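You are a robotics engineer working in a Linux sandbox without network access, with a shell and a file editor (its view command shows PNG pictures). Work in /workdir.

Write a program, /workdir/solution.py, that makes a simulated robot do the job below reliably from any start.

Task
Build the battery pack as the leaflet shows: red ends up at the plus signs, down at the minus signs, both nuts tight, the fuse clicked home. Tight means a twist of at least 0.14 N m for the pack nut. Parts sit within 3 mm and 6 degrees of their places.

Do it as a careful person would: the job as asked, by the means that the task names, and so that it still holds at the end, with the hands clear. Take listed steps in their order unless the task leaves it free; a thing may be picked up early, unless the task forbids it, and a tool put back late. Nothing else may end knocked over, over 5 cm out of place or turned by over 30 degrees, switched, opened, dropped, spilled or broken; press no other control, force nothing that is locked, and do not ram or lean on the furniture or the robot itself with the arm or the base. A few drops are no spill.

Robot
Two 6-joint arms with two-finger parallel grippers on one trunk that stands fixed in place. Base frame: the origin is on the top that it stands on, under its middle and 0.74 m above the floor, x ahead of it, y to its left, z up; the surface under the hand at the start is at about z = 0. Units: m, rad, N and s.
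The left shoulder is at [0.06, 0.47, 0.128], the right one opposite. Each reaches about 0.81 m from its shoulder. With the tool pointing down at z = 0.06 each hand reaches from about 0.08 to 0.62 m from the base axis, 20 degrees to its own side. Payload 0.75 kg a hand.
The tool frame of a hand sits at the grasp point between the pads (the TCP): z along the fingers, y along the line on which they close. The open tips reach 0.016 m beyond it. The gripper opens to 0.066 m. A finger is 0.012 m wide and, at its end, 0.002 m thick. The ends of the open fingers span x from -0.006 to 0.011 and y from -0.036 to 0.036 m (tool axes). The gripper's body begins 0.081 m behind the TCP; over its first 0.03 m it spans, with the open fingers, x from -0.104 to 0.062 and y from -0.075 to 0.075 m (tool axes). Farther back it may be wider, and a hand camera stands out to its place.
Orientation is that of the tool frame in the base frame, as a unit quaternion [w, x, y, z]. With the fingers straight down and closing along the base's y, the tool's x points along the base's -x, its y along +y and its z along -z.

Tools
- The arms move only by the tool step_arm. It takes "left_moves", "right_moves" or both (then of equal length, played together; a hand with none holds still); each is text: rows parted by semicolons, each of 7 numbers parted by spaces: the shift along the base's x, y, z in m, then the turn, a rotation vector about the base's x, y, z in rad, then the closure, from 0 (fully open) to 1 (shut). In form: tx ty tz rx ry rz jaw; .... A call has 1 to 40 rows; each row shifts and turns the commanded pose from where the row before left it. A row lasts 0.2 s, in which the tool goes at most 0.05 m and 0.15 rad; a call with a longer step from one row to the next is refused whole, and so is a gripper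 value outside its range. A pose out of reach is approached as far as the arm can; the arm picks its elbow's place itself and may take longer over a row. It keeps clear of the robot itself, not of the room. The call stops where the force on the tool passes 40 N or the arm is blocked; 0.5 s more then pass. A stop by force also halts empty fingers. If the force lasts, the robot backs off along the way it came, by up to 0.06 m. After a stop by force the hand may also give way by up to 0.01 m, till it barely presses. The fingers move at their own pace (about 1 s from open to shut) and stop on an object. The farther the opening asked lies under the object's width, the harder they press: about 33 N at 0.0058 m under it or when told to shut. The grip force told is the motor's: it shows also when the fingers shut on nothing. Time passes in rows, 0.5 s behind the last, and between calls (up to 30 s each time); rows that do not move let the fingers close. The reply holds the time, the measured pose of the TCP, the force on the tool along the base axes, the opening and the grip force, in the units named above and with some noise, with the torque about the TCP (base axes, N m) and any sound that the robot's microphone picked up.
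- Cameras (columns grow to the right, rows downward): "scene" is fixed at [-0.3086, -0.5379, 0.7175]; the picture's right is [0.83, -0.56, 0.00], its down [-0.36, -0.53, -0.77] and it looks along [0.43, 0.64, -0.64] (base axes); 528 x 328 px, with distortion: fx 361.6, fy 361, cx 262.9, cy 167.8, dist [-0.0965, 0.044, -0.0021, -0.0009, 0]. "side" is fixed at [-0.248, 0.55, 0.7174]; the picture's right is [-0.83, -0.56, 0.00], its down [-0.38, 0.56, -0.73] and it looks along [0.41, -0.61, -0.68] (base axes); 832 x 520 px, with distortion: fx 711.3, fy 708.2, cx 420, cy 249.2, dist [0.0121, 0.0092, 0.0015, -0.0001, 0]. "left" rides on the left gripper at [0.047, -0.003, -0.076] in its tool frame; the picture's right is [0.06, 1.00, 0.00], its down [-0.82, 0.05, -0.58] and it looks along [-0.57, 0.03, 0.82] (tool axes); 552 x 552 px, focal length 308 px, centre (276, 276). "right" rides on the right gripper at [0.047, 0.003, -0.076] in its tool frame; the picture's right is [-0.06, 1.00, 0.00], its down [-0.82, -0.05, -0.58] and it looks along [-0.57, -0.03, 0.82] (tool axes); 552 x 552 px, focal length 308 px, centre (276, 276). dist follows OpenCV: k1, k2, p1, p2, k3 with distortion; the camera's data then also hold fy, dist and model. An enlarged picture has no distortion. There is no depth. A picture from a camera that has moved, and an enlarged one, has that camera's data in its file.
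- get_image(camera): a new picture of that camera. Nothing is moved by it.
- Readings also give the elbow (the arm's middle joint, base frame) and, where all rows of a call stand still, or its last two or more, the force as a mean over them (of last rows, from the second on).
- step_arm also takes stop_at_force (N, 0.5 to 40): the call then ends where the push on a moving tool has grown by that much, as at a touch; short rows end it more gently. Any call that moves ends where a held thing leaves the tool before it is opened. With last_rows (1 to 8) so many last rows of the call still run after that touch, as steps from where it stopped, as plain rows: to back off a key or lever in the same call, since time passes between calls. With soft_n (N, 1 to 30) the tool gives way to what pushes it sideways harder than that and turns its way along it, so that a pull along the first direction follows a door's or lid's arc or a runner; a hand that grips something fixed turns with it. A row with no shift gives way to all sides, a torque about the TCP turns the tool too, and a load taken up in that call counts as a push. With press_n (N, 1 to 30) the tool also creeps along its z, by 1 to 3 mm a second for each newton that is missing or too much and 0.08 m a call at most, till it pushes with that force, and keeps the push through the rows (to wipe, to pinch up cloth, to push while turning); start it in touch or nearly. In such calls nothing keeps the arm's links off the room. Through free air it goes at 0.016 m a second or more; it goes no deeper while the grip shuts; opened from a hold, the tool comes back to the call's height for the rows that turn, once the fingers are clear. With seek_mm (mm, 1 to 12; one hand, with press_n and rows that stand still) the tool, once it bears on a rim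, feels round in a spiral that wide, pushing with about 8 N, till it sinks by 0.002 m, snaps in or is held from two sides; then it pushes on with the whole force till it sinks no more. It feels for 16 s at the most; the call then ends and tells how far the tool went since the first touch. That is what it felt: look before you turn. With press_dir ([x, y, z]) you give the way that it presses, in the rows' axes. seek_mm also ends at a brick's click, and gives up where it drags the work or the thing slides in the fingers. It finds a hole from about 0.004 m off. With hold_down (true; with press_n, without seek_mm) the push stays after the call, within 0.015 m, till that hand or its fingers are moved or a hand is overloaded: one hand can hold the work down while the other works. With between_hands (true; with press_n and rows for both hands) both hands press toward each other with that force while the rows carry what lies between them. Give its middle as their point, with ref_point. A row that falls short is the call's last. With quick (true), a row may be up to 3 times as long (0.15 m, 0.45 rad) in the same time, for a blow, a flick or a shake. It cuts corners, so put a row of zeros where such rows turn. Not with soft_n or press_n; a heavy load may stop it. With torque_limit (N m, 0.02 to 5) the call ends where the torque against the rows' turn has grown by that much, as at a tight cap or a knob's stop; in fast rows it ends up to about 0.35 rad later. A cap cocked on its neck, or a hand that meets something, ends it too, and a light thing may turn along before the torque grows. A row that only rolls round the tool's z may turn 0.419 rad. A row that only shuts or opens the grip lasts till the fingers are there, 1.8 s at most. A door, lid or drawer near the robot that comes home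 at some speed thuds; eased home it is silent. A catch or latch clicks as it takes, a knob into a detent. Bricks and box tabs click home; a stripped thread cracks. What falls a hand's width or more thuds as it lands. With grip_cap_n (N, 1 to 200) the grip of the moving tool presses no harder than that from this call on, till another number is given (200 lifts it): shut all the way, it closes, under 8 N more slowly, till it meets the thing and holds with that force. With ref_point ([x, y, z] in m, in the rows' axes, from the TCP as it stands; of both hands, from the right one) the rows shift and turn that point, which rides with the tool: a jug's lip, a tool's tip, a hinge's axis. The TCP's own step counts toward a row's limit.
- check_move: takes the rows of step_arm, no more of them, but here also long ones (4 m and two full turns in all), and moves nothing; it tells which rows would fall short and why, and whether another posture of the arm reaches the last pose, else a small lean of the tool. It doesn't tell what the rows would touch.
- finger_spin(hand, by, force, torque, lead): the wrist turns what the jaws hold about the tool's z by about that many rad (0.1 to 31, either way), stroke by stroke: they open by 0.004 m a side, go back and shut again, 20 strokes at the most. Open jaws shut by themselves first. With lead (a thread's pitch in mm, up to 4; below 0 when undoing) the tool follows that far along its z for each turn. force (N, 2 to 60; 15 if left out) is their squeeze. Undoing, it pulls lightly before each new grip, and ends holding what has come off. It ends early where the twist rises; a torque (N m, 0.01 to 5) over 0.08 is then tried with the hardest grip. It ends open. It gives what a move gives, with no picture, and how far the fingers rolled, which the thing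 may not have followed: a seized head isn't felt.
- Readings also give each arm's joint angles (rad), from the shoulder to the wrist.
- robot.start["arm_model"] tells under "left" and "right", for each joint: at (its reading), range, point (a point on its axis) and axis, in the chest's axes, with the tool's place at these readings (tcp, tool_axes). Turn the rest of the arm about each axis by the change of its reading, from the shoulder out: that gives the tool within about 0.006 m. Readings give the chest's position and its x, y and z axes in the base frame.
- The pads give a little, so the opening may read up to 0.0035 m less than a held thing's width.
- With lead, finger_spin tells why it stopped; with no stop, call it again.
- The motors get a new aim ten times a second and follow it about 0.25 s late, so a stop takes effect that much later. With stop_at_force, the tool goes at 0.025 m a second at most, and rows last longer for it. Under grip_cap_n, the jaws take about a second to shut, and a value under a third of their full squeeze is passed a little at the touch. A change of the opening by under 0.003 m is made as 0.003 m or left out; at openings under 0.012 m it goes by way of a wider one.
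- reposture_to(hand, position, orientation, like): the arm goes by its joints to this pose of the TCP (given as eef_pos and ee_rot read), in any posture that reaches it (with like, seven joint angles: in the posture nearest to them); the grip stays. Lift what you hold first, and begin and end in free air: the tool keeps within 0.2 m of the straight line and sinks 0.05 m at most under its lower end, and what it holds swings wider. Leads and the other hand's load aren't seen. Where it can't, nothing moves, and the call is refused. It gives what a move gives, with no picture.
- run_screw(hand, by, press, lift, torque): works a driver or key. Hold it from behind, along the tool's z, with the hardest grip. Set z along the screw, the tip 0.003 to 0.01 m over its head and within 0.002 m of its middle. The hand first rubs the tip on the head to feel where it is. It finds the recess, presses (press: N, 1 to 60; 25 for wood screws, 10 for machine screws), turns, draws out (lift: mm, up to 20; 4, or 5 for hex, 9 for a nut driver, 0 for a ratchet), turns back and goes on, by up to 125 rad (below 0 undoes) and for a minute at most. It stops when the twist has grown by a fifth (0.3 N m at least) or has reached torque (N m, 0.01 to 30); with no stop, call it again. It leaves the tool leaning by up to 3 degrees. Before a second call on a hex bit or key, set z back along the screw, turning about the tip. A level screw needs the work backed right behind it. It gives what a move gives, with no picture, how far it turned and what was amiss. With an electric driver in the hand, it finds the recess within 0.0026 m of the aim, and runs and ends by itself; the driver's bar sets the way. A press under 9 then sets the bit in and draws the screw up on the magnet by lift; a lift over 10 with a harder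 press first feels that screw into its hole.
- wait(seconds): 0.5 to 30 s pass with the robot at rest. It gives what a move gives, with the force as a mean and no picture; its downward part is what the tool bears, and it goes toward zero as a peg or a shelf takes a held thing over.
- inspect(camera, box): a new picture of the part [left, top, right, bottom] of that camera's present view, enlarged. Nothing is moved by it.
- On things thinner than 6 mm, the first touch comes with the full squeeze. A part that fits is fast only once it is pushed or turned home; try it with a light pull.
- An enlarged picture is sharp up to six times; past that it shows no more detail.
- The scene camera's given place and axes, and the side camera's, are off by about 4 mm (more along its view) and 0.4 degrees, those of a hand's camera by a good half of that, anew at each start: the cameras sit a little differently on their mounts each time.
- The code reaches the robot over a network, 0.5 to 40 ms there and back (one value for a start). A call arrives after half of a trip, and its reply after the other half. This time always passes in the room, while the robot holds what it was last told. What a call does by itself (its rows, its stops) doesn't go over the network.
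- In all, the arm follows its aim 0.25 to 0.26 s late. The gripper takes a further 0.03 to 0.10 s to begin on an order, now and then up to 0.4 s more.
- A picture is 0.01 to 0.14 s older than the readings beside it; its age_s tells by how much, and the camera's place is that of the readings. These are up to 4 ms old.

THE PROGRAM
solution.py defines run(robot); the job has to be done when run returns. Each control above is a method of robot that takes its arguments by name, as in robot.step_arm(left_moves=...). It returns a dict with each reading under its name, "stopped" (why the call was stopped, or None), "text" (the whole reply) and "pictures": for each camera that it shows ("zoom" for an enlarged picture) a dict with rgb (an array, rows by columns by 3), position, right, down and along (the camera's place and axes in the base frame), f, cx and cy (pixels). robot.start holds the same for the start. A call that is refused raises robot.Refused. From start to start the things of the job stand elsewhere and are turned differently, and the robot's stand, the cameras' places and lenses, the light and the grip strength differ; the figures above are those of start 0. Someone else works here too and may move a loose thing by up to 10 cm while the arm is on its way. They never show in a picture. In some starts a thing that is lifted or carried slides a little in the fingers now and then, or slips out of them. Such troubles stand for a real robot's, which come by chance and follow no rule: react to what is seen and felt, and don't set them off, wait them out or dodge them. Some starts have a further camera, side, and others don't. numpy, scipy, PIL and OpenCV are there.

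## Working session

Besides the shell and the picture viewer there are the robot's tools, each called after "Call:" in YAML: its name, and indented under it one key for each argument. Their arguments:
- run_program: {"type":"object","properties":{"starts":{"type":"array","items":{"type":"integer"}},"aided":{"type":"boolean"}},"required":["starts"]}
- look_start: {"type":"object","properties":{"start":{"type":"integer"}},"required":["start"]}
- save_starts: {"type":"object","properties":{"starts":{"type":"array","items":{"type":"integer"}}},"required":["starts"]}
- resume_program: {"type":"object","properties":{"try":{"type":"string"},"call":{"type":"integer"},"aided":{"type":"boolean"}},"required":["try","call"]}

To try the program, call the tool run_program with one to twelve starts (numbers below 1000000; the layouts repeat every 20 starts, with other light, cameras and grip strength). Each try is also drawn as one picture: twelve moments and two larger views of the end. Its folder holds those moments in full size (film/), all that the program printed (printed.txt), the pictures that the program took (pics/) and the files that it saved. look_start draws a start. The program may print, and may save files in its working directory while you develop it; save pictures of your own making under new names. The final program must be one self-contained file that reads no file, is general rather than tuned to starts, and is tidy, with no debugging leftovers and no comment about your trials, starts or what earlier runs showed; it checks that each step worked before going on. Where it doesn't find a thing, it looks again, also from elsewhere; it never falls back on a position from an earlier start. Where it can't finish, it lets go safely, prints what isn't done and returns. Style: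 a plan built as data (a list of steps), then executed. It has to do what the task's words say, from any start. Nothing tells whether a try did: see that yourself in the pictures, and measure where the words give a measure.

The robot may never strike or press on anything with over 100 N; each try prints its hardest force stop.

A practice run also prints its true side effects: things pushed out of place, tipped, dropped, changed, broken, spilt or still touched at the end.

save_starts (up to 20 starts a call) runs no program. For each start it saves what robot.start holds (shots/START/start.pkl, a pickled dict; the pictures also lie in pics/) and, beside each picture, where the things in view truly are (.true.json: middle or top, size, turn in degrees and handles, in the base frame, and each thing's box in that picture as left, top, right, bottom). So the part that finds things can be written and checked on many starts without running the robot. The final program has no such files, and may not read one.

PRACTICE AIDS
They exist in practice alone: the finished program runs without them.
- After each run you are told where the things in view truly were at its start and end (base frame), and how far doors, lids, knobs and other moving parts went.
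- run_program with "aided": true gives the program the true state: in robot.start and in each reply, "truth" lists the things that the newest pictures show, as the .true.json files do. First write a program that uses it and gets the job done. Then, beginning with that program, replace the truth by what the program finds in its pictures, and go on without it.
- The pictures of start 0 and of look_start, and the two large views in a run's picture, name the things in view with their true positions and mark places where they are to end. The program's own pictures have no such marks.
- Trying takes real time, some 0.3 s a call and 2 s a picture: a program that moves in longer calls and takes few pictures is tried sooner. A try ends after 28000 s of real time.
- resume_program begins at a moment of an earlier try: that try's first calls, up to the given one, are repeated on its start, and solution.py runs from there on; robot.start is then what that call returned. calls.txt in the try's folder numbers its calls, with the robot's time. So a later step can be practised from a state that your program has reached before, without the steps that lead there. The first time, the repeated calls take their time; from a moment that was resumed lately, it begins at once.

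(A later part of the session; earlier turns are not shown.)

Call:
run_program:
  starts: [300,301,302,304,305,306,308,310,311,313,317,318]
  aided: true

```text
start 300: the program ran to its end; ended at 2021 s after 1232 calls; force stops 5, the hardest at 40 N; side effects: none; picture: runs/040_start300/film.png
truly, at the start (base frame, m): cell holder middle [0.125, 0.017, 0.047], turned -132.0 degrees; pack cell middle [0.144, 0.196, 0.037], turned 167.0 degrees; pack cell middle [0.074, 0.217, 0.037], turned -170.0 degrees; pack cell middle [0.121, 0.298, 0.037], turned -2.0 degrees; pack cell middle [0.146, 0.23, 0.037], turned 6.0 degrees; pack cell middle [0.22, 0.119, 0.033], turned 121.0 degrees; pack cell middle [0.121, 0.111, 0.033], turned -79.0 degrees; contact plate middle [0.201, -0.2, 0.009], turned -92.0 degrees; protection board middle [0.127, -0.27, 0.016], turned 112.0 degrees; blade fuse middle [0.067, -0.246, 0.014], turned -92.0 degrees; pack nut middle [0.097, -0.161, 0.011], turned -79.0 degrees; pack nut middle [0.028, -0.187, 0.009], turned 70.0 degrees; battery pack leaflet middle [0.381, 0.031, 0.133], turned -91.0 degrees; lid tray middle [0.141, -0.198, 0.008], turned -92.0 degrees; cell tray middle [0.14, 0.225, 0.009], turned -90.0 degrees
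truly, at the end (base frame, m): cell holder middle [0.178, -0.012, 0.047], turned -135.0 degrees; pack cell middle [0.17, -0.037, 0.041], turned 72.0 degrees; pack cell middle [0.17, -0.004, 0.041], turned 79.0 degrees; pack cell middle [0.186, 0.013, 0.041], turned 57.0 degrees; pack cell middle [0.153, -0.021, 0.041], turned 44.0 degrees; pack cell middle [0.204, -0.003, 0.041], turned 177.0 degrees; pack cell middle [0.187, -0.02, 0.041], turned -18.0 degrees; contact plate middle [0.178, -0.012, 0.074], turned -135.0 degrees; protection board middle [0.178, -0.012, 0.085], turned -135.0 degrees; blade fuse middle [0.172, -0.006, 0.095], turned 46.0 degrees; pack nut middle [0.141, -0.049, 0.089], turned 76.0 degrees; pack nut middle [0.215, 0.025, 0.089], turned -104.0 degrees; cell tray middle [0.14, 0.226, 0.009], turned -90.0 degrees; lid tray middle [0.142, -0.199, 0.008], turned -92.0 degrees; battery pack leaflet middle [0.384, 0.03, 0.133], turned -91.0 degrees
Trouble while trying to put in a cell of the front row: the cell slipped out of the fingers.
Trouble while trying to put on the first nut: the nut slipped out of the fingers.
Trouble while trying to put on the second nut: the nut does not sit.
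Trouble while trying to put on the second nut: the nut is not where it was.
Trouble while trying to put on the second nut: the nut is not where it was.
Trouble while trying to put on the second nut: the nut is not seen in the fingers.
Trouble while trying to push in the fuse: the fuse slipped out of the fingers.
Trouble while trying to push in the fuse: the fuse does not click home.
Trouble while trying to push in the fuse: no fuse can be picked up.
The pack is built.

start 301: the program ran to its end; ended at 1976 s after 1287 calls; force stops 12, the hardest at 46 N; side effects: none; picture: runs/040_start301/film.png
truly, at the start (base frame, m): cell holder middle [0.23, 0.066, 0.047], turned 171.0 degrees; pack cell middle [0.205, 0.304, 0.037], turned -89.0 degrees; pack cell middle [0.242, 0.212, 0.037], turned -71.0 degrees; pack cell middle [0.282, 0.16, 0.033], turned 51.0 degrees; pack cell middle [0.173, 0.266, 0.037], turned 75.0 degrees; pack cell middle [0.275, 0.255, 0.037], turned -89.0 degrees; pack cell middle [0.309, 0.204, 0.037], turned 178.0 degrees; contact plate middle [0.3, -0.14, 0.009], turned -90.0 degrees; protection board middle [0.285, -0.206, 0.018], turned 17.0 degrees; blade fuse middle [0.168, -0.19, 0.014], turned -90.0 degrees; pack nut middle [0.188, -0.073, 0.011], turned -52.0 degrees; pack nut middle [0.168, -0.135, 0.011], turned -90.0 degrees; lid tray middle [0.24, -0.14, 0.008], turned -90.0 degrees; battery pack leaflet middle [0.482, 0.161, 0.133], turned -95.0 degrees; cell tray middle [0.24, 0.254, 0.009], turned -89.0 degrees
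truly, at the end (base frame, m): cell holder middle [0.215, 0.026, 0.047], turned 167.0 degrees; pack cell middle [0.241, 0.033, 0.041], turned 167.0 degrees; pack cell middle [0.236, 0.009, 0.041], turned -93.0 degrees; pack cell middle [0.213, 0.015, 0.041], turned 128.0 degrees; pack cell middle [0.218, 0.038, 0.041], turned 74.0 degrees; pack cell middle [0.189, 0.02, 0.041], turned 150.0 degrees; pack cell middle [0.195, 0.043, 0.041], turned -24.0 degrees; contact plate middle [0.215, 0.027, 0.074], turned 167.0 degrees; protection board middle [0.215, 0.026, 0.085], turned 167.0 degrees; blade fuse middle [0.217, 0.035, 0.094], turned -13.0 degrees; pack nut middle [0.165, 0.038, 0.089], turned -21.0 degrees; pack nut middle [0.266, 0.014, 0.089], turned 31.0 degrees; cell tray middle [0.24, 0.254, 0.009], turned -89.0 degrees; lid tray middle [0.24, -0.14, 0.008], turned -90.0 degrees; battery pack leaflet middle [0.482, 0.161, 0.133], turned -95.0 degrees
Trouble while trying to put in a cell of the back row: the cell slipped out of the fingers.
Trouble while trying to put on the board: the board slipped out of the fingers.
Trouble while trying to put on the first nut: the nut slipped out of the fingers.
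Trouble while trying to push in the fuse: the fuse slipped out of the fingers.
Trouble while trying to push in the fuse: the fuse is not where it was.
Trouble while trying to push in the fuse: the fuse does not click home.
Trouble while trying to push in the fuse: the fuse does not click home.
Trouble while trying to push in the fuse: the left arm does not reach.
The pack is built.

start 302: the program ran to its end; ended at 1320 s after 824 calls; force stops 0; side effects: none; picture: runs/040_start302/film.png
truly, at the start (base frame, m): cell holder middle [0.198, -0.002, 0.047], turned 127.0 degrees; pack cell middle [0.103, 0.239, 0.037], turned 16.0 degrees; pack cell middle [0.176, 0.278, 0.037], turned 32.0 degrees; pack cell middle [0.133, 0.278, 0.037], turned -139.0 degrees; pack cell middle [0.201, 0.11, 0.033], turned -128.0 degrees; pack cell middle [0.102, 0.179, 0.037], turned -79.0 degrees; pack cell middle [0.224, 0.145, 0.037], turned 25.0 degrees; contact plate middle [0.25, -0.19, 0.009], turned -90.0 degrees; protection board middle [0.205, -0.284, 0.013], turned 110.0 degrees; blade fuse middle [0.118, -0.24, 0.014], turned -90.0 degrees; pack nut middle [0.16, -0.14, 0.011], turned 171.0 degrees; pack nut middle [0.118, -0.185, 0.011], turned -90.0 degrees; battery pack leaflet middle [0.427, 0.024, 0.133], turned -93.0 degrees; lid tray middle [0.19, -0.19, 0.008], turned -90.0 degrees; cell tray middle [0.17, 0.205, 0.009], turned -90.0 degrees
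truly, at the end (base frame, m): cell holder middle [0.194, 0.009, 0.047], turned 140.0 degrees; pack cell middle [0.202, 0.018, 0.041], turned 34.0 degrees; pack cell middle [0.22, 0.003, 0.041], turned 5.0 degrees; pack cell middle [0.183, 0.034, 0.041], turned 120.0 degrees; pack cell middle [0.186, 0.0, 0.041], turned -35.0 degrees; pack cell middle [0.168, 0.016, 0.041], turned 98.0 degrees; pack cell middle [0.204, -0.015, 0.041], turned 97.0 degrees; contact plate middle [0.194, 0.009, 0.074], turned -40.0 degrees; protection board middle [0.193, 0.009, 0.085], turned 140.0 degrees; blade fuse middle [0.199, 0.016, 0.094], turned -41.0 degrees; pack nut middle [0.154, 0.043, 0.089], turned 95.0 degrees; pack nut middle [0.233, -0.024, 0.089], turned 179.0 degrees; cell tray middle [0.17, 0.206, 0.009], turned -90.0 degrees; lid tray middle [0.19, -0.19, 0.008], turned -90.0 degrees; battery pack leaflet middle [0.427, 0.024, 0.133], turned -93.0 degrees
Trouble while trying to put in a cell of the back row: the cell slipped out of the fingers.
Trouble while trying to put on the contact plate: the plate slipped out of the fingers.
Trouble while trying to put on the second nut: the nut slipped out of the fingers.
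Trouble while trying to push in the fuse: the fuse slipped out of the fingers.
The pack is built.

start 304: the program ran to its end; ended at 1235 s after 680 calls; force stops 0; side effects: none; picture: runs/040_start304/film.png
truly, at the start (base frame, m): cell holder middle [0.257, 0.055, 0.047], turned 136.0 degrees; pack cell middle [0.289, 0.347, 0.033], turned -153.0 degrees; pack cell middle [0.239, 0.216, 0.037], turned -123.0 degrees; pack cell middle [0.181, 0.192, 0.037], turned 159.0 degrees; pack cell middle [0.316, 0.288, 0.037], turned -51.0 degrees; pack cell middle [0.303, 0.232, 0.037], turned -77.0 degrees; pack cell middle [0.246, 0.157, 0.033], turned -131.0 degrees; contact plate middle [0.294, -0.154, 0.009], turned -94.0 degrees; protection board middle [0.218, -0.091, 0.018], turned -28.0 degrees; blade fuse middle [0.159, -0.195, 0.014], turned -94.0 degrees; pack nut middle [0.124, -0.041, 0.007], turned 53.0 degrees; pack nut middle [0.146, -0.141, 0.011], turned -117.0 degrees; battery pack leaflet middle [0.481, 0.142, 0.133], turned -93.0 degrees; cell tray middle [0.246, 0.253, 0.009], turned -95.0 degrees; lid tray middle [0.234, -0.15, 0.008], turned -94.0 degrees
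truly, at the end (base frame, m): cell holder middle [0.251, 0.015, 0.047], turned 169.0 degrees; pack cell middle [0.23, 0.031, 0.042], turned 90.0 degrees; pack cell middle [0.226, 0.008, 0.042], turned 138.0 degrees; pack cell middle [0.273, -0.001, 0.042], turned 40.0 degrees; pack cell middle [0.277, 0.022, 0.042], turned -76.0 degrees; pack cell middle [0.254, 0.027, 0.042], turned 7.0 degrees; pack cell middle [0.249, 0.003, 0.042], turned 127.0 degrees; contact plate middle [0.252, 0.015, 0.074], turned -11.0 degrees; protection board middle [0.251, 0.014, 0.085], turned 169.0 degrees; blade fuse middle [0.159, -0.195, 0.014], turned -94.0 degrees; pack nut middle [0.095, -0.026, 0.007], turned 95.0 degrees; pack nut middle [0.302, 0.005, 0.09], turned 72.0 degrees; cell tray middle [0.246, 0.253, 0.009], turned -95.0 degrees; lid tray middle [0.234, -0.15, 0.008], turned -94.0 degrees; battery pack leaflet middle [0.481, 0.142, 0.133], turned -93.0 degrees
Trouble while trying to put in a cell of the back row: the cell slipped out of the fingers.
Trouble while trying to put on the second nut: the nut slipped out of the fingers.
Trouble while trying to put on the second nut: no nut can be picked up.
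Trouble while trying to put on the second nut: no nut can be picked up.
Trouble while trying to put on the second nut: no nut can be picked up.
Trouble while trying to put on the second nut: no nut can be picked up.
Trouble while trying to put on the second nut: no nut can be picked up.
Trouble while trying to put on the second nut: no nut can be picked up.
Trouble while trying to put on the second nut: no nut can be picked up.
Trouble while trying to put on the second nut: no nut can be picked up.
Trouble while trying to put on the second nut: no nut can be picked up.
Not done: put on the second nut; run the second nut down; tighten the second nut; tighten the first nut; push in the fuse; take the hands away.

start 305: the program ran to its end; ended at 1569 s after 923 calls; force stops 0; side effects: none; picture: runs/040_start305/film.png
truly, at the start (base frame, m): cell holder middle [0.285, 0.049, 0.047], turned 178.0 degrees; pack cell middle [0.348, 0.159, 0.033], turned 136.0 degrees; pack cell middle [0.29, 0.197, 0.037], turned 92.0 degrees; pack cell middle [0.232, 0.161, 0.033], turned -170.0 degrees; pack cell middle [0.293, 0.298, 0.037], turned -172.0 degrees; pack cell middle [0.278, 0.239, 0.037], turned 55.0 degrees; pack cell middle [0.325, 0.205, 0.037], turned -90.0 degrees; contact plate middle [0.35, -0.14, 0.009], turned -90.0 degrees; protection board middle [0.307, -0.205, 0.017], turned -115.0 degrees; blade fuse middle [0.218, -0.19, 0.014], turned -90.0 degrees; pack nut middle [0.225, -0.063, 0.011], turned -131.0 degrees; pack nut middle [0.202, -0.164, 0.011], turned 173.0 degrees; cell tray middle [0.29, 0.255, 0.009], turned -90.0 degrees; lid tray middle [0.29, -0.14, 0.008], turned -90.0 degrees; battery pack leaflet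 middle [0.529, 0.126, 0.133], turned -90.0 degrees
truly, at the end (base frame, m): cell holder middle [0.14, 0.009, 0.047], turned 89.0 degrees; pack cell middle [0.152, 0.033, 0.041], turned -79.0 degrees; pack cell middle [0.128, -0.015, 0.041], turned 65.0 degrees; pack cell middle [0.128, 0.01, 0.041], turned -155.0 degrees; pack cell middle [0.152, -0.015, 0.041], turned -12.0 degrees; pack cell middle [0.152, 0.009, 0.041], turned 156.0 degrees; pack cell middle [0.128, 0.033, 0.041], turned -172.0 degrees; contact plate middle [0.139, 0.01, 0.074], turned -90.0 degrees; protection board middle [0.139, 0.01, 0.085], turned 89.0 degrees; blade fuse middle [0.148, 0.01, 0.094], turned 89.0 degrees; pack nut middle [0.14, 0.061, 0.089], turned -170.0 degrees; pack nut middle [0.139, -0.043, 0.089], turned 43.0 degrees; cell tray middle [0.29, 0.256, 0.009], turned -90.0 degrees; lid tray middle [0.289, -0.142, 0.008], turned -89.0 degrees; battery pack leaflet middle [0.529, 0.126, 0.133], turned -90.0 degrees
Trouble while trying to put in a cell of the back row: the cell slipped out of the fingers.
Trouble while trying to put on the first nut: the nut slipped out of the fingers.
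Trouble while trying to put on the first nut: the nut is not seen in the fingers.
Trouble while trying to put on the second nut: no nut can be picked up.
Trouble while trying to put on the second nut: no nut can be picked up.
Trouble while trying to put on the second nut: the right hand is held up.
Trouble while trying to push in the fuse: the fuse slipped out of the fingers.
The pack is built.

start 306: the program ran to its end; ended at 1462 s after 915 calls; force stops 0; side effects: none; picture: runs/040_start306/film.png
truly, at the start (base frame, m): cell holder middle [0.231, 0.053, 0.047], turned -35.0 degrees; pack cell middle [0.205, 0.305, 0.037], turned -90.0 degrees; pack cell middle [0.205, 0.255, 0.037], turned -90.0 degrees; pack cell middle [0.3, 0.255, 0.037], turned 166.0 degrees; pack cell middle [0.304, 0.322, 0.037], turned -29.0 degrees; pack cell middle [0.241, 0.207, 0.037], turned -25.0 degrees; pack cell middle [0.306, 0.209, 0.037], turned -176.0 degrees; contact plate middle [0.3, -0.14, 0.009], turned -90.0 degrees; protection board middle [0.28, -0.227, 0.014], turned -162.0 degrees; blade fuse middle [0.168, -0.19, 0.014], turned -90.0 degrees; pack nut middle [0.188, -0.126, 0.011], turned 78.0 degrees; pack nut middle [0.236, -0.159, 0.011], turned -169.0 degrees; lid tray middle [0.24, -0.14, 0.008], turned -90.0 degrees; battery pack leaflet middle [0.482, 0.123, 0.133], turned -93.0 degrees; cell tray middle [0.24, 0.255, 0.009], turned -90.0 degrees
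truly, at the end (base frame, m): cell holder middle [0.227, 0.027, 0.047], turned -33.0 degrees; pack cell middle [0.201, 0.03, 0.041], turned -33.0 degrees; pack cell middle [0.254, 0.024, 0.041], turned 102.0 degrees; pack cell middle [0.221, 0.017, 0.041], turned -138.0 degrees; pack cell middle [0.241, 0.004, 0.041], turned 14.0 degrees; pack cell middle [0.234, 0.037, 0.041], turned 47.0 degrees; pack cell middle [0.214, 0.05, 0.041], turned 64.0 degrees; contact plate middle [0.228, 0.027, 0.074], turned -33.0 degrees; protection board middle [0.228, 0.027, 0.085], turned -33.0 degrees; blade fuse middle [0.223, 0.02, 0.094], turned 148.0 degrees; pack nut middle [0.184, 0.055, 0.089], turned -157.0 degrees; pack nut middle [0.271, -0.001, 0.089], turned 165.0 degrees; cell tray middle [0.24, 0.255, 0.009], turned -90.0 degrees; lid tray middle [0.24, -0.14, 0.008], turned -90.0 degrees; battery pack leaflet middle [0.482, 0.123, 0.133], turned -93.0 degrees
Trouble while trying to put in a cell of the back row: the cell slipped out of the fingers.
Trouble while trying to put on the board: the board slipped out of the fingers.
Trouble while trying to put on the second nut: the nut slipped out of the fingers.
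Trouble while trying to push in the fuse: the fuse slipped out of the fingers.
The pack is built.

start 308: the program ran to its end; ended at 1721 s after 1053 calls; force stops 0; side effects: none; picture: runs/040_start308/film.png
truly, at the start (base frame, m): cell holder middle [0.155, -0.018, 0.047], turned -6.0 degrees; pack cell middle [0.187, 0.138, 0.037], turned 140.0 degrees; pack cell middle [0.115, 0.197, 0.037], turned -171.0 degrees; pack cell middle [0.177, 0.197, 0.037], turned 49.0 degrees; pack cell middle [0.212, 0.251, 0.037], turned -85.0 degrees; pack cell middle [0.238, 0.164, 0.037], turned -123.0 degrees; pack cell middle [0.125, 0.265, 0.037], turned -42.0 degrees; contact plate middle [0.25, -0.191, 0.009], turned -76.0 degrees; protection board middle [0.245, -0.18, 0.018], turned 17.0 degrees; blade fuse middle [0.135, -0.273, 0.014], turned -76.0 degrees; pack nut middle [0.108, -0.171, 0.011], turned -76.0 degrees; pack nut middle [0.121, -0.219, 0.011], turned -76.0 degrees; battery pack leaflet middle [0.443, -0.023, 0.133], turned -93.0 degrees; cell tray middle [0.181, 0.197, 0.009], turned -85.0 degrees; lid tray middle [0.192, -0.206, 0.008], turned -76.0 degrees
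truly, at the end (base frame, m): cell holder middle [0.193, -0.012, 0.047], turned -34.0 degrees; pack cell middle [0.2, -0.002, 0.041], turned 30.0 degrees; pack cell middle [0.186, -0.022, 0.041], turned 62.0 degrees; pack cell middle [0.219, -0.016, 0.041], turned -42.0 degrees; pack cell middle [0.206, -0.036, 0.041], turned -72.0 degrees; pack cell middle [0.18, 0.011, 0.041], turned 134.0 degrees; pack cell middle [0.166, -0.009, 0.041], turned 179.0 degrees; contact plate middle [0.193, -0.012, 0.074], turned 146.0 degrees; protection board middle [0.194, -0.012, 0.085], turned -34.0 degrees; blade fuse middle [0.189, -0.019, 0.094], turned -36.0 degrees; pack nut middle [0.15, 0.017, 0.089], turned -63.0 degrees; pack nut middle [0.236, -0.042, 0.089], turned 2.0 degrees; lid tray middle [0.193, -0.206, 0.008], turned -75.0 degrees; cell tray middle [0.181, 0.198, 0.009], turned -85.0 degrees; battery pack leaflet middle [0.443, -0.023, 0.133], turned -93.0 degrees
Trouble while trying to put in a cell of the front row: the cell is not where it was.
Trouble while trying to put in a cell of the front row: the cell is not where it was.
Trouble while trying to put in a cell of the front row: the cell slipped out of the fingers.
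Trouble while trying to put in a cell of the front row: the cell is not where it was.
Trouble while trying to put on the board: the board slipped out of the fingers.
Trouble while trying to put on the second nut: the nut slipped out of the fingers.
Trouble while trying to push in the fuse: the fuse slipped out of the fingers.
Trouble while trying to push in the fuse: the fuse is not seen in the fingers.
The pack is built.

start 310: the program ran to its end; ended at 1676 s after 1005 calls; force stops 0; side effects: none; picture: runs/040_start310/film.png
truly, at the start (base frame, m): cell holder middle [0.303, 0.008, 0.047], turned 145.0 degrees; pack cell middle [0.253, 0.27, 0.037], turned 54.0 degrees; pack cell middle [0.256, 0.215, 0.037], turned 52.0 degrees; pack cell middle [0.367, 0.282, 0.037], turned 175.0 degrees; pack cell middle [0.325, 0.25, 0.037], turned -23.0 degrees; pack cell middle [0.329, 0.14, 0.037], turned -81.0 degrees; pack cell middle [0.389, 0.208, 0.037], turned 24.0 degrees; contact plate middle [0.404, -0.184, 0.009], turned -84.0 degrees; protection board middle [0.316, -0.155, 0.02], turned -49.0 degrees; blade fuse middle [0.277, -0.248, 0.014], turned -84.0 degrees; pack nut middle [0.224, -0.146, 0.008], turned 0.0 degrees; pack nut middle [0.229, -0.195, 0.007], turned -126.0 degrees; lid tray middle [0.344, -0.191, 0.008], turned -84.0 degrees; cell tray middle [0.324, 0.212, 0.009], turned -86.0 degrees; battery pack leaflet middle [0.588, -0.016, 0.133], turned -93.0 degrees
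truly, at the end (base frame, m): cell holder middle [0.232, 0.009, 0.047], turned 153.0 degrees; pack cell middle [0.238, 0.02, 0.041], turned -143.0 degrees; pack cell middle [0.248, -0.012, 0.041], turned 143.0 degrees; pack cell middle [0.259, 0.009, 0.041], turned 44.0 degrees; pack cell middle [0.206, 0.01, 0.041], turned -5.0 degrees; pack cell middle [0.227, -0.001, 0.041], turned -17.0 degrees; pack cell middle [0.217, 0.031, 0.041], turned 96.0 degrees; contact plate middle [0.232, 0.009, 0.074], turned -27.0 degrees; protection board middle [0.232, 0.009, 0.085], turned 153.0 degrees; blade fuse middle [0.236, 0.017, 0.094], turned 152.0 degrees; pack nut middle [0.186, 0.033, 0.089], turned -121.0 degrees; pack nut middle [0.279, -0.014, 0.089], turned 126.0 degrees; cell tray middle [0.324, 0.212, 0.009], turned -86.0 degrees; lid tray middle [0.344, -0.191, 0.008], turned -84.0 degrees
Trouble while trying to put in a cell of the back row: the cell slipped out of the fingers.
Trouble while trying to put on the contact plate: the plate slipped out of the fingers.
Trouble while trying to put on the board: the board slipped out of the fingers.
Trouble while trying to put on the first nut: the nut slipped out of the fingers.
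Trouble while trying to put on the first nut: the holder is not where it was.
Trouble while trying to put on the first nut: the nut is not where it was.
Trouble while trying to push in the fuse: the fuse slipped out of the fingers.
Trouble while trying to push in the fuse: the fuse is not where it was.
The pack is built.

start 311: the program ran to its end; ended at 1360 s after 829 calls; force stops 0; side effects: none; picture: runs/040_start311/film.png
truly, at the start (base frame, m): cell holder middle [0.292, -0.016, 0.047], turned 15.0 degrees; pack cell middle [0.381, 0.182, 0.033], turned -5.0 degrees; pack cell middle [0.306, 0.196, 0.037], turned 57.0 degrees; pack cell middle [0.255, 0.105, 0.037], turned -90.0 degrees; pack cell middle [0.223, 0.134, 0.037], turned 95.0 degrees; pack cell middle [0.247, 0.177, 0.037], turned -27.0 degrees; pack cell middle [0.345, 0.227, 0.037], turned -95.0 degrees; contact plate middle [0.341, -0.252, 0.009], turned 90.0 degrees; protection board middle [0.199, -0.157, 0.018], turned -177.0 degrees; blade fuse middle [0.215, -0.276, 0.014], turned -93.0 degrees; pack nut middle [0.219, -0.17, 0.012], turned -93.0 degrees; pack nut middle [0.197, -0.228, 0.011], turned 14.0 degrees; cell tray middle [0.29, 0.155, 0.009], turned -90.0 degrees; lid tray middle [0.289, -0.23, 0.008], turned -93.0 degrees; battery pack leaflet middle [0.527, -0.021, 0.133], turned -92.0 degrees
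truly, at the end (base frame, m): cell holder middle [0.244, -0.001, 0.047], turned -2.0 degrees; pack cell middle [0.22, -0.012, 0.041], turned 81.0 degrees; pack cell middle [0.244, -0.012, 0.041], turned 62.0 degrees; pack cell middle [0.245, 0.012, 0.041], turned 165.0 degrees; pack cell middle [0.221, 0.012, 0.041], turned 112.0 degrees; pack cell middle [0.269, 0.011, 0.041], turned -122.0 degrees; pack cell middle [0.268, -0.013, 0.041], turned -10.0 degrees; contact plate middle [0.245, 0.0, 0.074], turned 178.0 degrees; protection board middle [0.245, 0.0, 0.085], turned -2.0 degrees; blade fuse middle [0.245, -0.009, 0.094], turned -3.0 degrees; pack nut middle [0.193, 0.001, 0.089], turned 56.0 degrees; pack nut middle [0.296, -0.002, 0.089], turned -97.0 degrees; lid tray middle [0.29, -0.23, 0.008], turned -93.0 degrees; cell tray middle [0.29, 0.155, 0.009], turned -90.0 degrees
Trouble while trying to put in a cell of the back row: the cell slipped out of the fingers.
Trouble while trying to put on the first nut: the nut slipped out of the fingers.
Trouble while trying to push in the fuse: the fuse slipped out of the fingers.
The pack is built.

start 313: the program ran to its end; ended at 1287 s after 791 calls; force stops 0; side effects: none; picture: runs/040_start313/film.png
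truly, at the start (base frame, m): cell holder middle [0.323, 0.061, 0.047], turned 8.0 degrees; pack cell middle [0.297, 0.317, 0.037], turned 113.0 degrees; pack cell middle [0.285, 0.27, 0.037], turned -51.0 degrees; pack cell middle [0.263, 0.204, 0.037], turned -92.0 degrees; pack cell middle [0.342, 0.324, 0.037], turned 137.0 degrees; pack cell middle [0.234, 0.297, 0.037], turned 120.0 degrees; pack cell middle [0.365, 0.193, 0.037], turned -40.0 degrees; contact plate middle [0.35, -0.141, 0.009], turned -91.0 degrees; protection board middle [0.299, -0.067, 0.016], turned -161.0 degrees; blade fuse middle [0.217, -0.189, 0.014], turned -91.0 degrees; pack nut middle [0.217, -0.06, 0.011], turned 105.0 degrees; pack nut middle [0.218, -0.134, 0.011], turned -91.0 degrees; lid tray middle [0.29, -0.14, 0.008], turned -91.0 degrees; cell tray middle [0.299, 0.253, 0.009], turned -92.0 degrees; battery pack leaflet middle [0.541, 0.09, 0.133], turned -87.0 degrees
truly, at the end (base frame, m): cell holder middle [0.255, 0.019, 0.047], turned -30.0 degrees; pack cell middle [0.228, 0.021, 0.041], turned 70.0 degrees; pack cell middle [0.281, 0.018, 0.041], turned -157.0 degrees; pack cell middle [0.261, 0.03, 0.041], turned 148.0 degrees; pack cell middle [0.269, -0.003, 0.041], turned -176.0 degrees; pack cell middle [0.249, 0.009, 0.041], turned 129.0 degrees; pack cell middle [0.24, 0.042, 0.041], turned -171.0 degrees; contact plate middle [0.255, 0.019, 0.074], turned 150.0 degrees; protection board middle [0.255, 0.02, 0.085], turned -30.0 degrees; blade fuse middle [0.25, 0.012, 0.095], turned 149.0 degrees; pack nut middle [0.3, -0.007, 0.089], turned 168.0 degrees; pack nut middle [0.21, 0.045, 0.089], turned -142.0 degrees; cell tray middle [0.299,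 0.253, 0.009], turned -92.0 degrees; lid tray middle [0.291, -0.14, 0.008], turned -90.0 degrees
Trouble while trying to put in a cell of the front row: the cell slipped out of the fingers.
Trouble while trying to put on the contact plate: the plate slipped out of the fingers.
Trouble while trying to put on the second nut: the nut slipped out of the fingers.
Trouble while trying to push in the fuse: the fuse slipped out of the fingers.
The pack is built.

start 317: the program ran to its end; ended at 1252 s after 820 calls; force stops 0; side effects: none; picture: runs/040_start317/film.png
truly, at the start (base frame, m): cell holder middle [0.213, 0.014, 0.047], turned -18.0 degrees; pack cell middle [0.204, 0.228, 0.037], turned -179.0 degrees; pack cell middle [0.149, 0.292, 0.033], turned 0.0 degrees; pack cell middle [0.18, 0.14, 0.037], turned -162.0 degrees; pack cell middle [0.15, 0.187, 0.033], turned -116.0 degrees; pack cell middle [0.275, 0.205, 0.037], turned -90.0 degrees; pack cell middle [0.327, 0.112, 0.033], turned -164.0 degrees; contact plate middle [0.3, -0.19, 0.009], turned -90.0 degrees; protection board middle [0.258, -0.29, 0.012], turned 23.0 degrees; blade fuse middle [0.168, -0.24, 0.014], turned -90.0 degrees; pack nut middle [0.168, -0.135, 0.011], turned -90.0 degrees; pack nut middle [0.121, -0.189, 0.007], turned 50.0 degrees; lid tray middle [0.24, -0.19, 0.008], turned -90.0 degrees; battery pack leaflet middle [0.485, 0.097, 0.133], turned -87.0 degrees; cell tray middle [0.24, 0.205, 0.009], turned -90.0 degrees
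truly, at the end (base frame, m): cell holder middle [0.207, 0.004, 0.047], turned -45.0 degrees; pack cell middle [0.182, 0.013, 0.041], turned -124.0 degrees; pack cell middle [0.215, -0.021, 0.041], turned -35.0 degrees; pack cell middle [0.216, 0.012, 0.041], turned -88.0 degrees; pack cell middle [0.233, -0.005, 0.041], turned -64.0 degrees; pack cell middle [0.199, -0.004, 0.041], turned 106.0 degrees; pack cell middle [0.199, 0.029, 0.041], turned -14.0 degrees; contact plate middle [0.208, 0.004, 0.074], turned -46.0 degrees; protection board middle [0.208, 0.004, 0.085], turned -45.0 degrees; blade fuse middle [0.201, -0.003, 0.094], turned -45.0 degrees; pack nut middle [0.171, 0.041, 0.089], turned -58.0 degrees; pack nut middle [0.244, -0.033, 0.089], turned 160.0 degrees; cell tray middle [0.24, 0.205, 0.009], turned -90.0 degrees; lid tray middle [0.24, -0.19, 0.008], turned -90.0 degrees; battery pack leaflet middle [0.485, 0.097, 0.133], turned -87.0 degrees
Trouble while trying to put in a cell of the front row: the cell slipped out of the fingers.
Trouble while trying to put on the second nut: the nut slipped out of the fingers.
Trouble while trying to push in the fuse: the fuse slipped out of the fingers.
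The pack is built.

start 318: the program ran to its end; ended at 1535 s after 952 calls; force stops 1, the hardest at 40 N; side effects: none; picture: runs/040_start318/film.png
truly, at the start (base frame, m): cell holder middle [0.222, 0.046, 0.047], turned 179.0 degrees; pack cell middle [0.187, 0.217, 0.037], turned 161.0 degrees; pack cell middle [0.266, 0.286, 0.037], turned -17.0 degrees; pack cell middle [0.234, 0.183, 0.037], turned -101.0 degrees; pack cell middle [0.329, 0.166, 0.033], turned -121.0 degrees; pack cell middle [0.195, 0.16, 0.033], turned 93.0 degrees; pack cell middle [0.275, 0.205, 0.037], turned -90.0 degrees; contact plate middle [0.3, -0.14, 0.009], turned -90.0 degrees; protection board middle [0.179, -0.113, 0.021], turned 36.0 degrees; blade fuse middle [0.168, -0.19, 0.014], turned -90.0 degrees; pack nut middle [0.168, -0.085, 0.011], turned -90.0 degrees; battery pack leaflet middle [0.482, 0.038, 0.133], turned -92.0 degrees; lid tray middle [0.24, -0.14, 0.008], turned -90.0 degrees; cell tray middle [0.24, 0.255, 0.009], turned -90.0 degrees
truly, at the end (base frame, m): cell holder middle [0.234, 0.045, 0.047], turned -89.0 degrees; pack cell middle [0.222, 0.045, 0.041], turned -115.0 degrees; pack cell middle [0.222, 0.069, 0.041], turned 77.0 degrees; pack cell middle [0.246, 0.046, 0.041], turned -100.0 degrees; pack cell middle [0.246, 0.07, 0.041], turned 122.0 degrees; pack cell middle [0.223, 0.022, 0.041], turned -78.0 degrees; pack cell middle [0.247, 0.022, 0.041], turned 0.0 degrees; contact plate middle [0.235, 0.045, 0.074], turned 91.0 degrees; protection board middle [0.235, 0.045, 0.085], turned -89.0 degrees; blade fuse middle [0.226, 0.045, 0.094], turned -89.0 degrees; pack nut middle [0.233, 0.097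, 0.089], turned 125.0 degrees; pack nut middle [0.235, -0.007, 0.089], turned -104.0 degrees; cell tray middle [0.24, 0.256, 0.009], turned -90.0 degrees; lid tray middle [0.24, -0.14, 0.008], turned -90.0 degrees; battery pack leaflet middle [0.482, 0.038, 0.133], turned -92.0 degrees
Trouble while trying to put in a cell of the back row: the cell slipped out of the fingers.
Trouble while trying to put in a cell of the front row: the right arm does not reach.
Trouble while trying to put in a cell of the front row: the cell does not sit.
Trouble while trying to put on the second nut: the nut slipped out of the fingers.
Trouble while trying to push in the fuse: the fuse slipped out of the fingers.
Trouble while trying to push in the fuse: the holder is not where it was.
The pack is built.
```

```bash
cd /workdir/runs; grep -v "steer\| try\|>>" 040_start304/trace.txt | sed -n '/==== step 13/,$p' | cut -c1-220 | head -50
```

```text
[431   702] ==== step 13 put on the second nut
[431   702] pick nut left [120.72 -37.92  15.56] yaw -179.705
[434   712]   sight nut 0.868 66 moved [-1.85 -0.78  0.08 13.31 -1.55  2.52] [118.87 -38.7   15.63]
[439   719]   closed on nut left 0.018 [ 0.03  0.97 -0.43  0.01 -0.03 -0.13]
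[440   721] FORCED SLIP nut [118.88 -40.16  45.64]
[442   723] TROUBLE the nut slipped out of the fingers
[454   740]   surveyed [(True, array([ 92.16, -22.82,  14.94]), array([ 0.08, -0.16,  0.98]))] [('ck nut', [95, -26, 7], 95.0, 180), ('ck nut', [302, 5, 90], 72.0, 0)]
[456   747]   sight holder 0.858 338 moved [-1.34 -1.91  0.19 -0.01  0.16 -0.17] [248.37  14.63   0.1 ]
[456   747]   sight nut 0.0 0 moved [ -0.91   6.23 -19.29   4.81   1.6    0.  ] [196.52  31.08  75.84]
[459   753]   examine nut 0.813 [ 91.3  -24.43   2.62] [ 0.01 -0.   -1.  ] [('ck nut', [95, -26, 7], 95.0, 180), ('ck nut', [302, 5, 90], 72.0, 0)]
[459   753] TROUBLE no nut can be picked up
[471   770]   surveyed [(True, array([ 92.43, -22.54,  15.14]), array([ 0.1 , -0.05,  0.99]))] [('ck nut', [95, -26, 7], 95.0, 180), ('ck nut', [302, 5, 90], 72.0, 0)]
[473   778]   sight holder 0.912 361 moved [-0.86 -1.98  0.02  0.03  0.15 -0.07] [248.73  14.54   0.04]
[473   778]   sight nut 0.148 9 moved [-6.6  -2.05 -3.24 -0.04  0.34  0.  ] [191.18  22.57  91.83]
[476   785]   examine nut 0.833 [ 91.71 -23.74   2.88] [ 0.01 -0.   -1.  ] [('ck nut', [95, -26, 7], 95.0, 180), ('ck nut', [302, 5, 90], 72.0, 0)]
[476   785] TROUBLE no nut can be picked up
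[515   866]   surveyed [(True, array([ 92.46, -22.58,  14.98]), array([ 0.05, -0.16,  0.99]))] [('ck nut', [95, -26, 7], 95.0, 180), ('ck nut', [302, 5, 90], 72.0, 0)]
[517   875]   sight holder 0.706 312 moved [-0.51 -1.3   0.42 -0.03  0.06  0.  ] [249.14  15.36   0.3 ]
[517   875]   sight nut 0.0 0 moved [ -9.63  -3.05 -16.13   0.34   6.15   0.01] [188.37  22.42  79.09]
[520   887]   examine nut 0.806 [ 91.15 -24.46   2.58] [ 0. -0. -1.] [('ck nut', [95, -26, 7], 95.0, 180), ('ck nut', [302, 5, 90], 72.0, 0)]
[520   887] TROUBLE no nut can be picked up
[532   904]   surveyed [(True, array([ 91.97, -23.04,  14.99]), array([ 0.07, -0.16,  0.98]))] [('ck nut', [95, -26, 7], 95.0, 180), ('ck nut', [302, 5, 90], 72.0, 0)]
[534   911]   sight holder 0.903 391 moved [-1.06 -1.79  0.25  0.21  0.07 -0.1 ] [248.73  14.68   0.23]
[534   911]   sight nut 0.0 0 moved [ -7.53   2.36 -15.32   0.81  -0.81  -0.  ] [190.11  26.87  79.9 ]
[537   918]   examine nut 0.831 [ 91.69 -23.47   3.04] [ 0.01 -0.   -1.  ] [('ck nut', [95, -26, 7], 95.0, 180), ('ck nut', [302, 5, 90], 72.0, 0)]
[537   918] TROUBLE no nut can be picked up
[549   936]   surveyed [(True, array([ 91.87, -22.21,  15.62]), array([0.01, 0.14, 0.99]))] [('ck nut', [95, -26, 7], 95.0, 180), ('ck nut', [302, 5, 90], 72.0, 0)]
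[551   952]   sight holder 0.736 301 moved [-1.28 -1.06  0.18  0.03  0.18 -0.11] [248.53  15.2    0.12]
[551   952]   sight nut 0.0 0 moved [2.86 7.43 0.   0.   0.   0.  ] [200.43  32.78  95.15]
[554   958]   examine nut 0.86 [ 91.55 -23.66   2.99] [ 0. -0. -1.] [('ck nut', [95, -26, 7], 95.0, 180), ('ck nut', [302, 5, 90], 72.0, 0)]
[554   958] TROUBLE no nut can be picked up
[593  1039]   surveyed [(True, array([ 92.26, -23.11,  14.78]), array([ 0.06, -0.14,  0.99]))] [('ck nut', [95, -26, 7], 95.0, 180), ('ck nut', [302, 5, 90], 72.0, 0)]
[595  1047]   sight holder 0.682 296 moved [-1.   -0.91  0.32  0.1   0.1   0.11] [248.83  15.32   0.16]
[595  1047]   sight nut 0.105 8 moved [-3.29 -0.73 -0.16 -0.01 -0.03 -0.  ] [194.44  24.5   94.97]
[598  1059]   examine nut 0.795 [ 91.24 -24.61   2.49] [ 0. -0. -1.] [('ck nut', [95, -26, 7], 95.0, 180), ('ck nut', [302, 5, 90], 72.0, 0)]
[598  1059] TROUBLE no nut can be picked up
[610  1077]   surveyed [(True, array([ 92.07, -22.94,  14.87]), array([ 0.04, -0.11,  0.99]))] [('ck nut', [95, -26, 7], 95.0, 180), ('ck nut', [302, 5, 90], 72.0, 0)]
[612  1085]   sight holder 0.689 270 moved [-1.12 -1.04  0.38 -0.02  0.2  -0.23] [248.43  15.     0.2 ]
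[612  1085]   sight nut 0.0 0 moved [0.   5.14 0.   0.   0.   0.  ] [197.59  30.47  95.27]
[615  1091]   examine nut 0.813 [ 91.28 -24.35   2.47] [ 0.01 -0.   -1.  ] [('ck nut', [95, -26, 7], 95.0, 180), ('ck nut', [302, 5, 90], 72.0, 0)]
[615  1091] TROUBLE no nut can be picked up
[627  1109]   surveyed [(True, array([ 91.98, -22.74,  14.85]), array([ 0.04, -0.2 ,  0.98]))] [('ck nut', [95, -26, 7], 95.0, 180), ('ck nut', [302, 5, 90], 72.0, 0)]
[629  1117]   sight holder 0.889 377 moved [-0.65 -1.86  0.04  0.13  0.08 -0.06] [248.96  14.48  -0.15]
[629  1117]   sight nut 0.241 14 moved [-5.56 -3.79 -3.38 -0.13  0.29  0.  ] [192.31  20.64  91.44]
[632  1125]   examine nut 0.813 [ 91.79 -23.72   3.39] [ 0. -0. -1.] [('ck nut', [95, -26, 7], 95.0, 180), ('ck nut', [302, 5, 90], 72.0, 0)]
[632  1125] TROUBLE no nut can be picked up
[671  1206]   surveyed [(True, array([ 92.2 , -23.69,  12.99]), array([0., 0., 1.]))] [('ck nut', [95, -26, 7], 95.0, 180), ('ck nut', [302, 5, 90], 72.0, 0)]
[673  1215]   sight holder 0.704 276 moved [-1.21 -1.5   0.52 -0.02  0.21 -0.21] [248.2   15.07   0.43]
[673  1215]   sight nut 0.0 0 moved [-0.57  4.57  0.    0.    0.    0.  ] [196.81  29.97  95.51]
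[676  1227]   examine nut 0.831 [ 91.35 -24.71   2.35] [ 0.01 -0.   -1.  ] [('ck nut', [95, -26, 7], 95.0, 180), ('ck nut', [302, 5, 90], 72.0, 0)]
```

```bash
cd /workdir/runs; grep -v "steer\| try\|>>\|stroke\|  sight nut" 040_start305/trace.txt | sed -n '/==== step 11/,/==== step 14/p' | cut -c1-220 | head -70
```

```text
[349   586] ==== step 11 put on the first nut
[349   586] pick nut right [232.45 -68.3   14.48] yaw -74.963
[355   598]   closed on nut right 0.019 [-0.21  0.5   0.31 -0.18  0.02 -0.09]
[357   601] FORCED SLIP nut [232.85 -55.82 119.76]
[359   603] TROUBLE the nut slipped out of the fingers
[371   620]   surveyed [(True, array([270.8 , -41.22,  12.64]), array([-0.23,  0.5 ,  0.83])), (True, array([ 208.03, -168.62,   15.39]), array([-0.,  0.,  1.]))] [('ck nut', [267, -40, 9], 69.0, 26), ('ck nut', [202, -1
[373   627]   sight holder 0.768 364 moved [ 0.51  1.4  -0.63  0.02 -0.37  0.02] [243.72  19.38  -0.59]
[376   635]   examine nut 0.827 [269.56 -39.03  14.9 ] [-0.25  0.39  0.89] [('ck nut', [267, -40, 9], 69.0, 26), ('ck nut', [202, -164, 11], 173.0, 0)]
[376   635] pick nut right [ 208.03 -168.62   15.39] yaw -179.998
[382   646]   closed on nut right 0.019 [ 0.4   0.52  0.26 -0.1   0.08 -0.02]
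[385   655]   in hand nut 0.434 23 off [ 0.47 -0.01 -0.21 -0.07 -0.5   0.  ] 0.019
[385   655] TROUBLE the nut is not seen in the fingers
[396   673]   surveyed [(False, array([269.56, -39.03,  14.9 ]), array([-0.25,  0.39,  0.89])), (True, array([  70.67, -181.06,  292.91]), array([ 0.  , -0.01,  1.  ]))] [('ck nut', [267, -40, 9], 69.0, 26), ('ck nut', [
[396   673] aside nut [  60.   -180.     12.85]
[403   691]   sight holder 0.756 340 moved [-0.9   1.67 -0.68  0.12 -0.26  0.01] [243.06  19.55  -0.58]
[403   691] pick nut right [  60.95 -180.57   14.67] yaw -105.007
[410   704]   closed on nut right 0.018 [-0.56  0.12  2.04  0.29 -0.03 -0.21]
[413   711]   in hand nut 0.51 25 off [-1.33 -0.11  1.26  0.02  0.29  0.  ] 0.018
[414   711]   sight holder 0.702 170 moved [-0.46 -0.05  0.22 -0.07  0.32  0.19] [242.6   19.5   -0.36]
[415   711]   guide 0.812 26 [ 0.09  0.9  -0.01  0.    0.   -0.  ]
[417   713]   in hand nut 0.592 29 off [ 0.03  0.01 -0.   -0.02 -0.07  0.  ] 0.018
[418   713]   sight holder 0.642 104 moved [ 0.02 -0.26 -0.44  0.29 -0.1  -0.11] [242.63  19.24  -0.81]
[419   713]   guide 0.531 17 [-0.22  0.62  0.    0.    0.    0.  ]
[419   713]   views differ [ 0.16 -0.   -0.43  0.29 -0.1  -0.11]
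[427   723]   over [ 0.08 -0.01 -0.96  0.14  0.22  0.02]
[429   726]   entered [ 0.12 -0.76 -0.21  0.19  0.16 -0.03]
[430   727]   down 0.005 [ 0.15 -0.01 -2.02 -0.13  0.18 -0.04]
[431   727]   in hand nut 0.878 43 off [-0.41 -0.04  0.5  -0.11  1.06 -0.  ] 0.018
[431   727]   held at [ 0.02  0.38  7.05 -0.79  0.52  0.03]
[435   731]   sight holder 0.567 115 moved [-0.2  -0.47  0.71  0.19 -0.03 -0.17] [242.43  18.77  -0.1 ]
[435   731]   seated [-0.19  0.59  4.99 -0.02 -0.33 -0.  ]
[435   731] ==== step 12 run the first nut down
[473   811]   sight holder 0.672 264 moved [13.45 -7.94  0.14  0.04  0.05 -0.47] [255.88  10.82   0.04]
[473   811] ==== step 13 put on the second nut
[482   828]   surveyed [(True, array([271.07, -41.29,  13.37]), array([-0.2 ,  0.41,  0.89]))] [('ck nut', [267, -40, 9], 69.0, 26), ('ck nut', [300, -1, 90], -59.0, 0)]
[484   834]   examine nut 0.866 [269.31 -39.87  14.62] [-0.25  0.4   0.88] [('ck nut', [267, -40, 9], 69.0, 26), ('ck nut', [300, -1, 90], -59.0, 0)]
[484   834] TROUBLE no nut can be picked up
[497   855]   surveyed [(True, array([270.95, -41.35,  12.23]), array([-0.25,  0.41,  0.88]))] [('ck nut', [267, -40, 9], 69.0, 26), ('ck nut', [300, -1, 90], -59.0, 0)]
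[499   861]   sight holder 0.764 288 moved [-1.3   1.2   0.12  0.14 -0.17 -0.19] [254.53  10.17  -0.44]
[502   868]   examine nut 0.866 [269.62 -39.93  14.87] [-0.25  0.39  0.89] [('ck nut', [267, -40, 9], 69.0, 26), ('ck nut', [300, -1, 90], -59.0, 0)]
[502   868] TROUBLE no nut can be picked up
[514   886]   surveyed [(True, array([270.76, -40.95,  12.55]), array([-0.24,  0.49,  0.84]))] [('ck nut', [267, -40, 9], 69.0, 26), ('ck nut', [300, -1, 90], -59.0, 0)]
[514   886] holder to [150.  -0.] 88.612 from [257.46  10.56] 163.612
[514   886] pick holder right [257.46  10.56   0.82] yaw -16.388
[517   898]   sight holder 0.728 251 moved [-1.57 -0.05 -0.76  0.04  0.22  0.1 ] [255.89  10.52   0.06]
[522   906]   closed on holder right 0.052 [ 0.07  0.68  0.69  0.08 -0.06  0.12]
[528   918]   sight holder 0.894 304 moved [ 1.95  0.06  1.04 -0.02  0.09  0.42] [151.95   0.06   1.04]
[531   925]   sight holder 0.892 364 moved [-0.96  0.67 -2.15 -0.01 -0.21 -0.15] [150.98   0.73  -1.11]
[534   932]   examine nut 0.827 [269.79 -40.04  12.5 ] [-0.27  0.16  0.95] [('ck nut', [267, -40, 9], 69.0, 26), ('ck nut', [146, -48, 90], -134.0, 0)]
[534   932] pick nut right [269.79 -40.04  12.5 ] yaw 156.044
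[538   939] TROUBLE the right hand is held up
[577  1019]   surveyed [(True, array([272.21, -39.65,  15.78]), array([-0.12,  0.44,  0.89]))] [('ck nut', [267, -40, 9], 69.0, 26), ('ck nut', [146, -48, 90], -134.0, 0)]
[579  1026]   sight holder 0.822 338 moved [-0.38  2.4  -0.5   0.04 -0.33  0.16] [151.43   2.42  -0.96]
[582  1037]   examine nut 0.892 [270.47 -40.48  14.61] [-0.25  0.38  0.89] [('ck nut', [267, -40, 9], 69.0, 26), ('ck nut', [146, -48, 90], -134.0, 0)]
[582  1037] pick nut left [270.47 -40.48  14.61] yaw 148.336
[591  1054]   closed on nut left 0.019 [ 0.19  1.49 -1.83  0.31  0.11  0.39]
[594  1063]   in hand nut 0.979 47 off [-1.19 -0.03  1.69 -0.25  6.63 -0.01] 0.018
[595  1063]   sight holder 0.727 272 moved [ 0.07  0.89  0.31  0.01  0.08 -0.1 ] [151.5    3.3   -0.65]
[596  1063]   guide 0.969 31 [ 0.18 -0.47 -0.   -0.    0.   -0.  ]
[598  1065]   in hand nut 0.958 46 off [-0.24 -0.05  0.34 -0.42  1.05  0.11] 0.018
[599  1065]   sight holder 0.76 269 moved [ 0.33  0.04 -0.27  0.07 -0.1  -0.07] [151.83   3.34  -0.92]
[600  1065]   guide 0.938 30 [ 0.26 -0.4  -0.    0.   -0.   -0.  ]
[600  1065]   views differ [ 0.16  0.   -0.2   0.07 -0.1  -0.07]
[604  1071]   over [ 0.37  0.21 -0.57  0.02  0.01 -0.08]
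[606  1073]   entered [ 0.45  1.96 -0.69  0.18 -0.1  -0.26]
[607  1075]   down 0.005 [ 0.47  0.21  1.05 -0.01  0.05 -0.1 ]
[608  1075]   in hand nut 0.917 44 off [ 0.27  0.03 -0.43  0.22  0.89 -0.07] 0.018
[608  1075]   held at [-0.08  1.22  4.89  0.78 -0.59  0.21]
[612  1080]   sight holder 0.802 291 moved [-0.27  0.88 -0.3   0.08  0.01 -0.23] [151.56   4.22  -1.21]
[612  1080]   seated [ 0.76  0.66  4.97  0.57 -0.38  0.  ]
```

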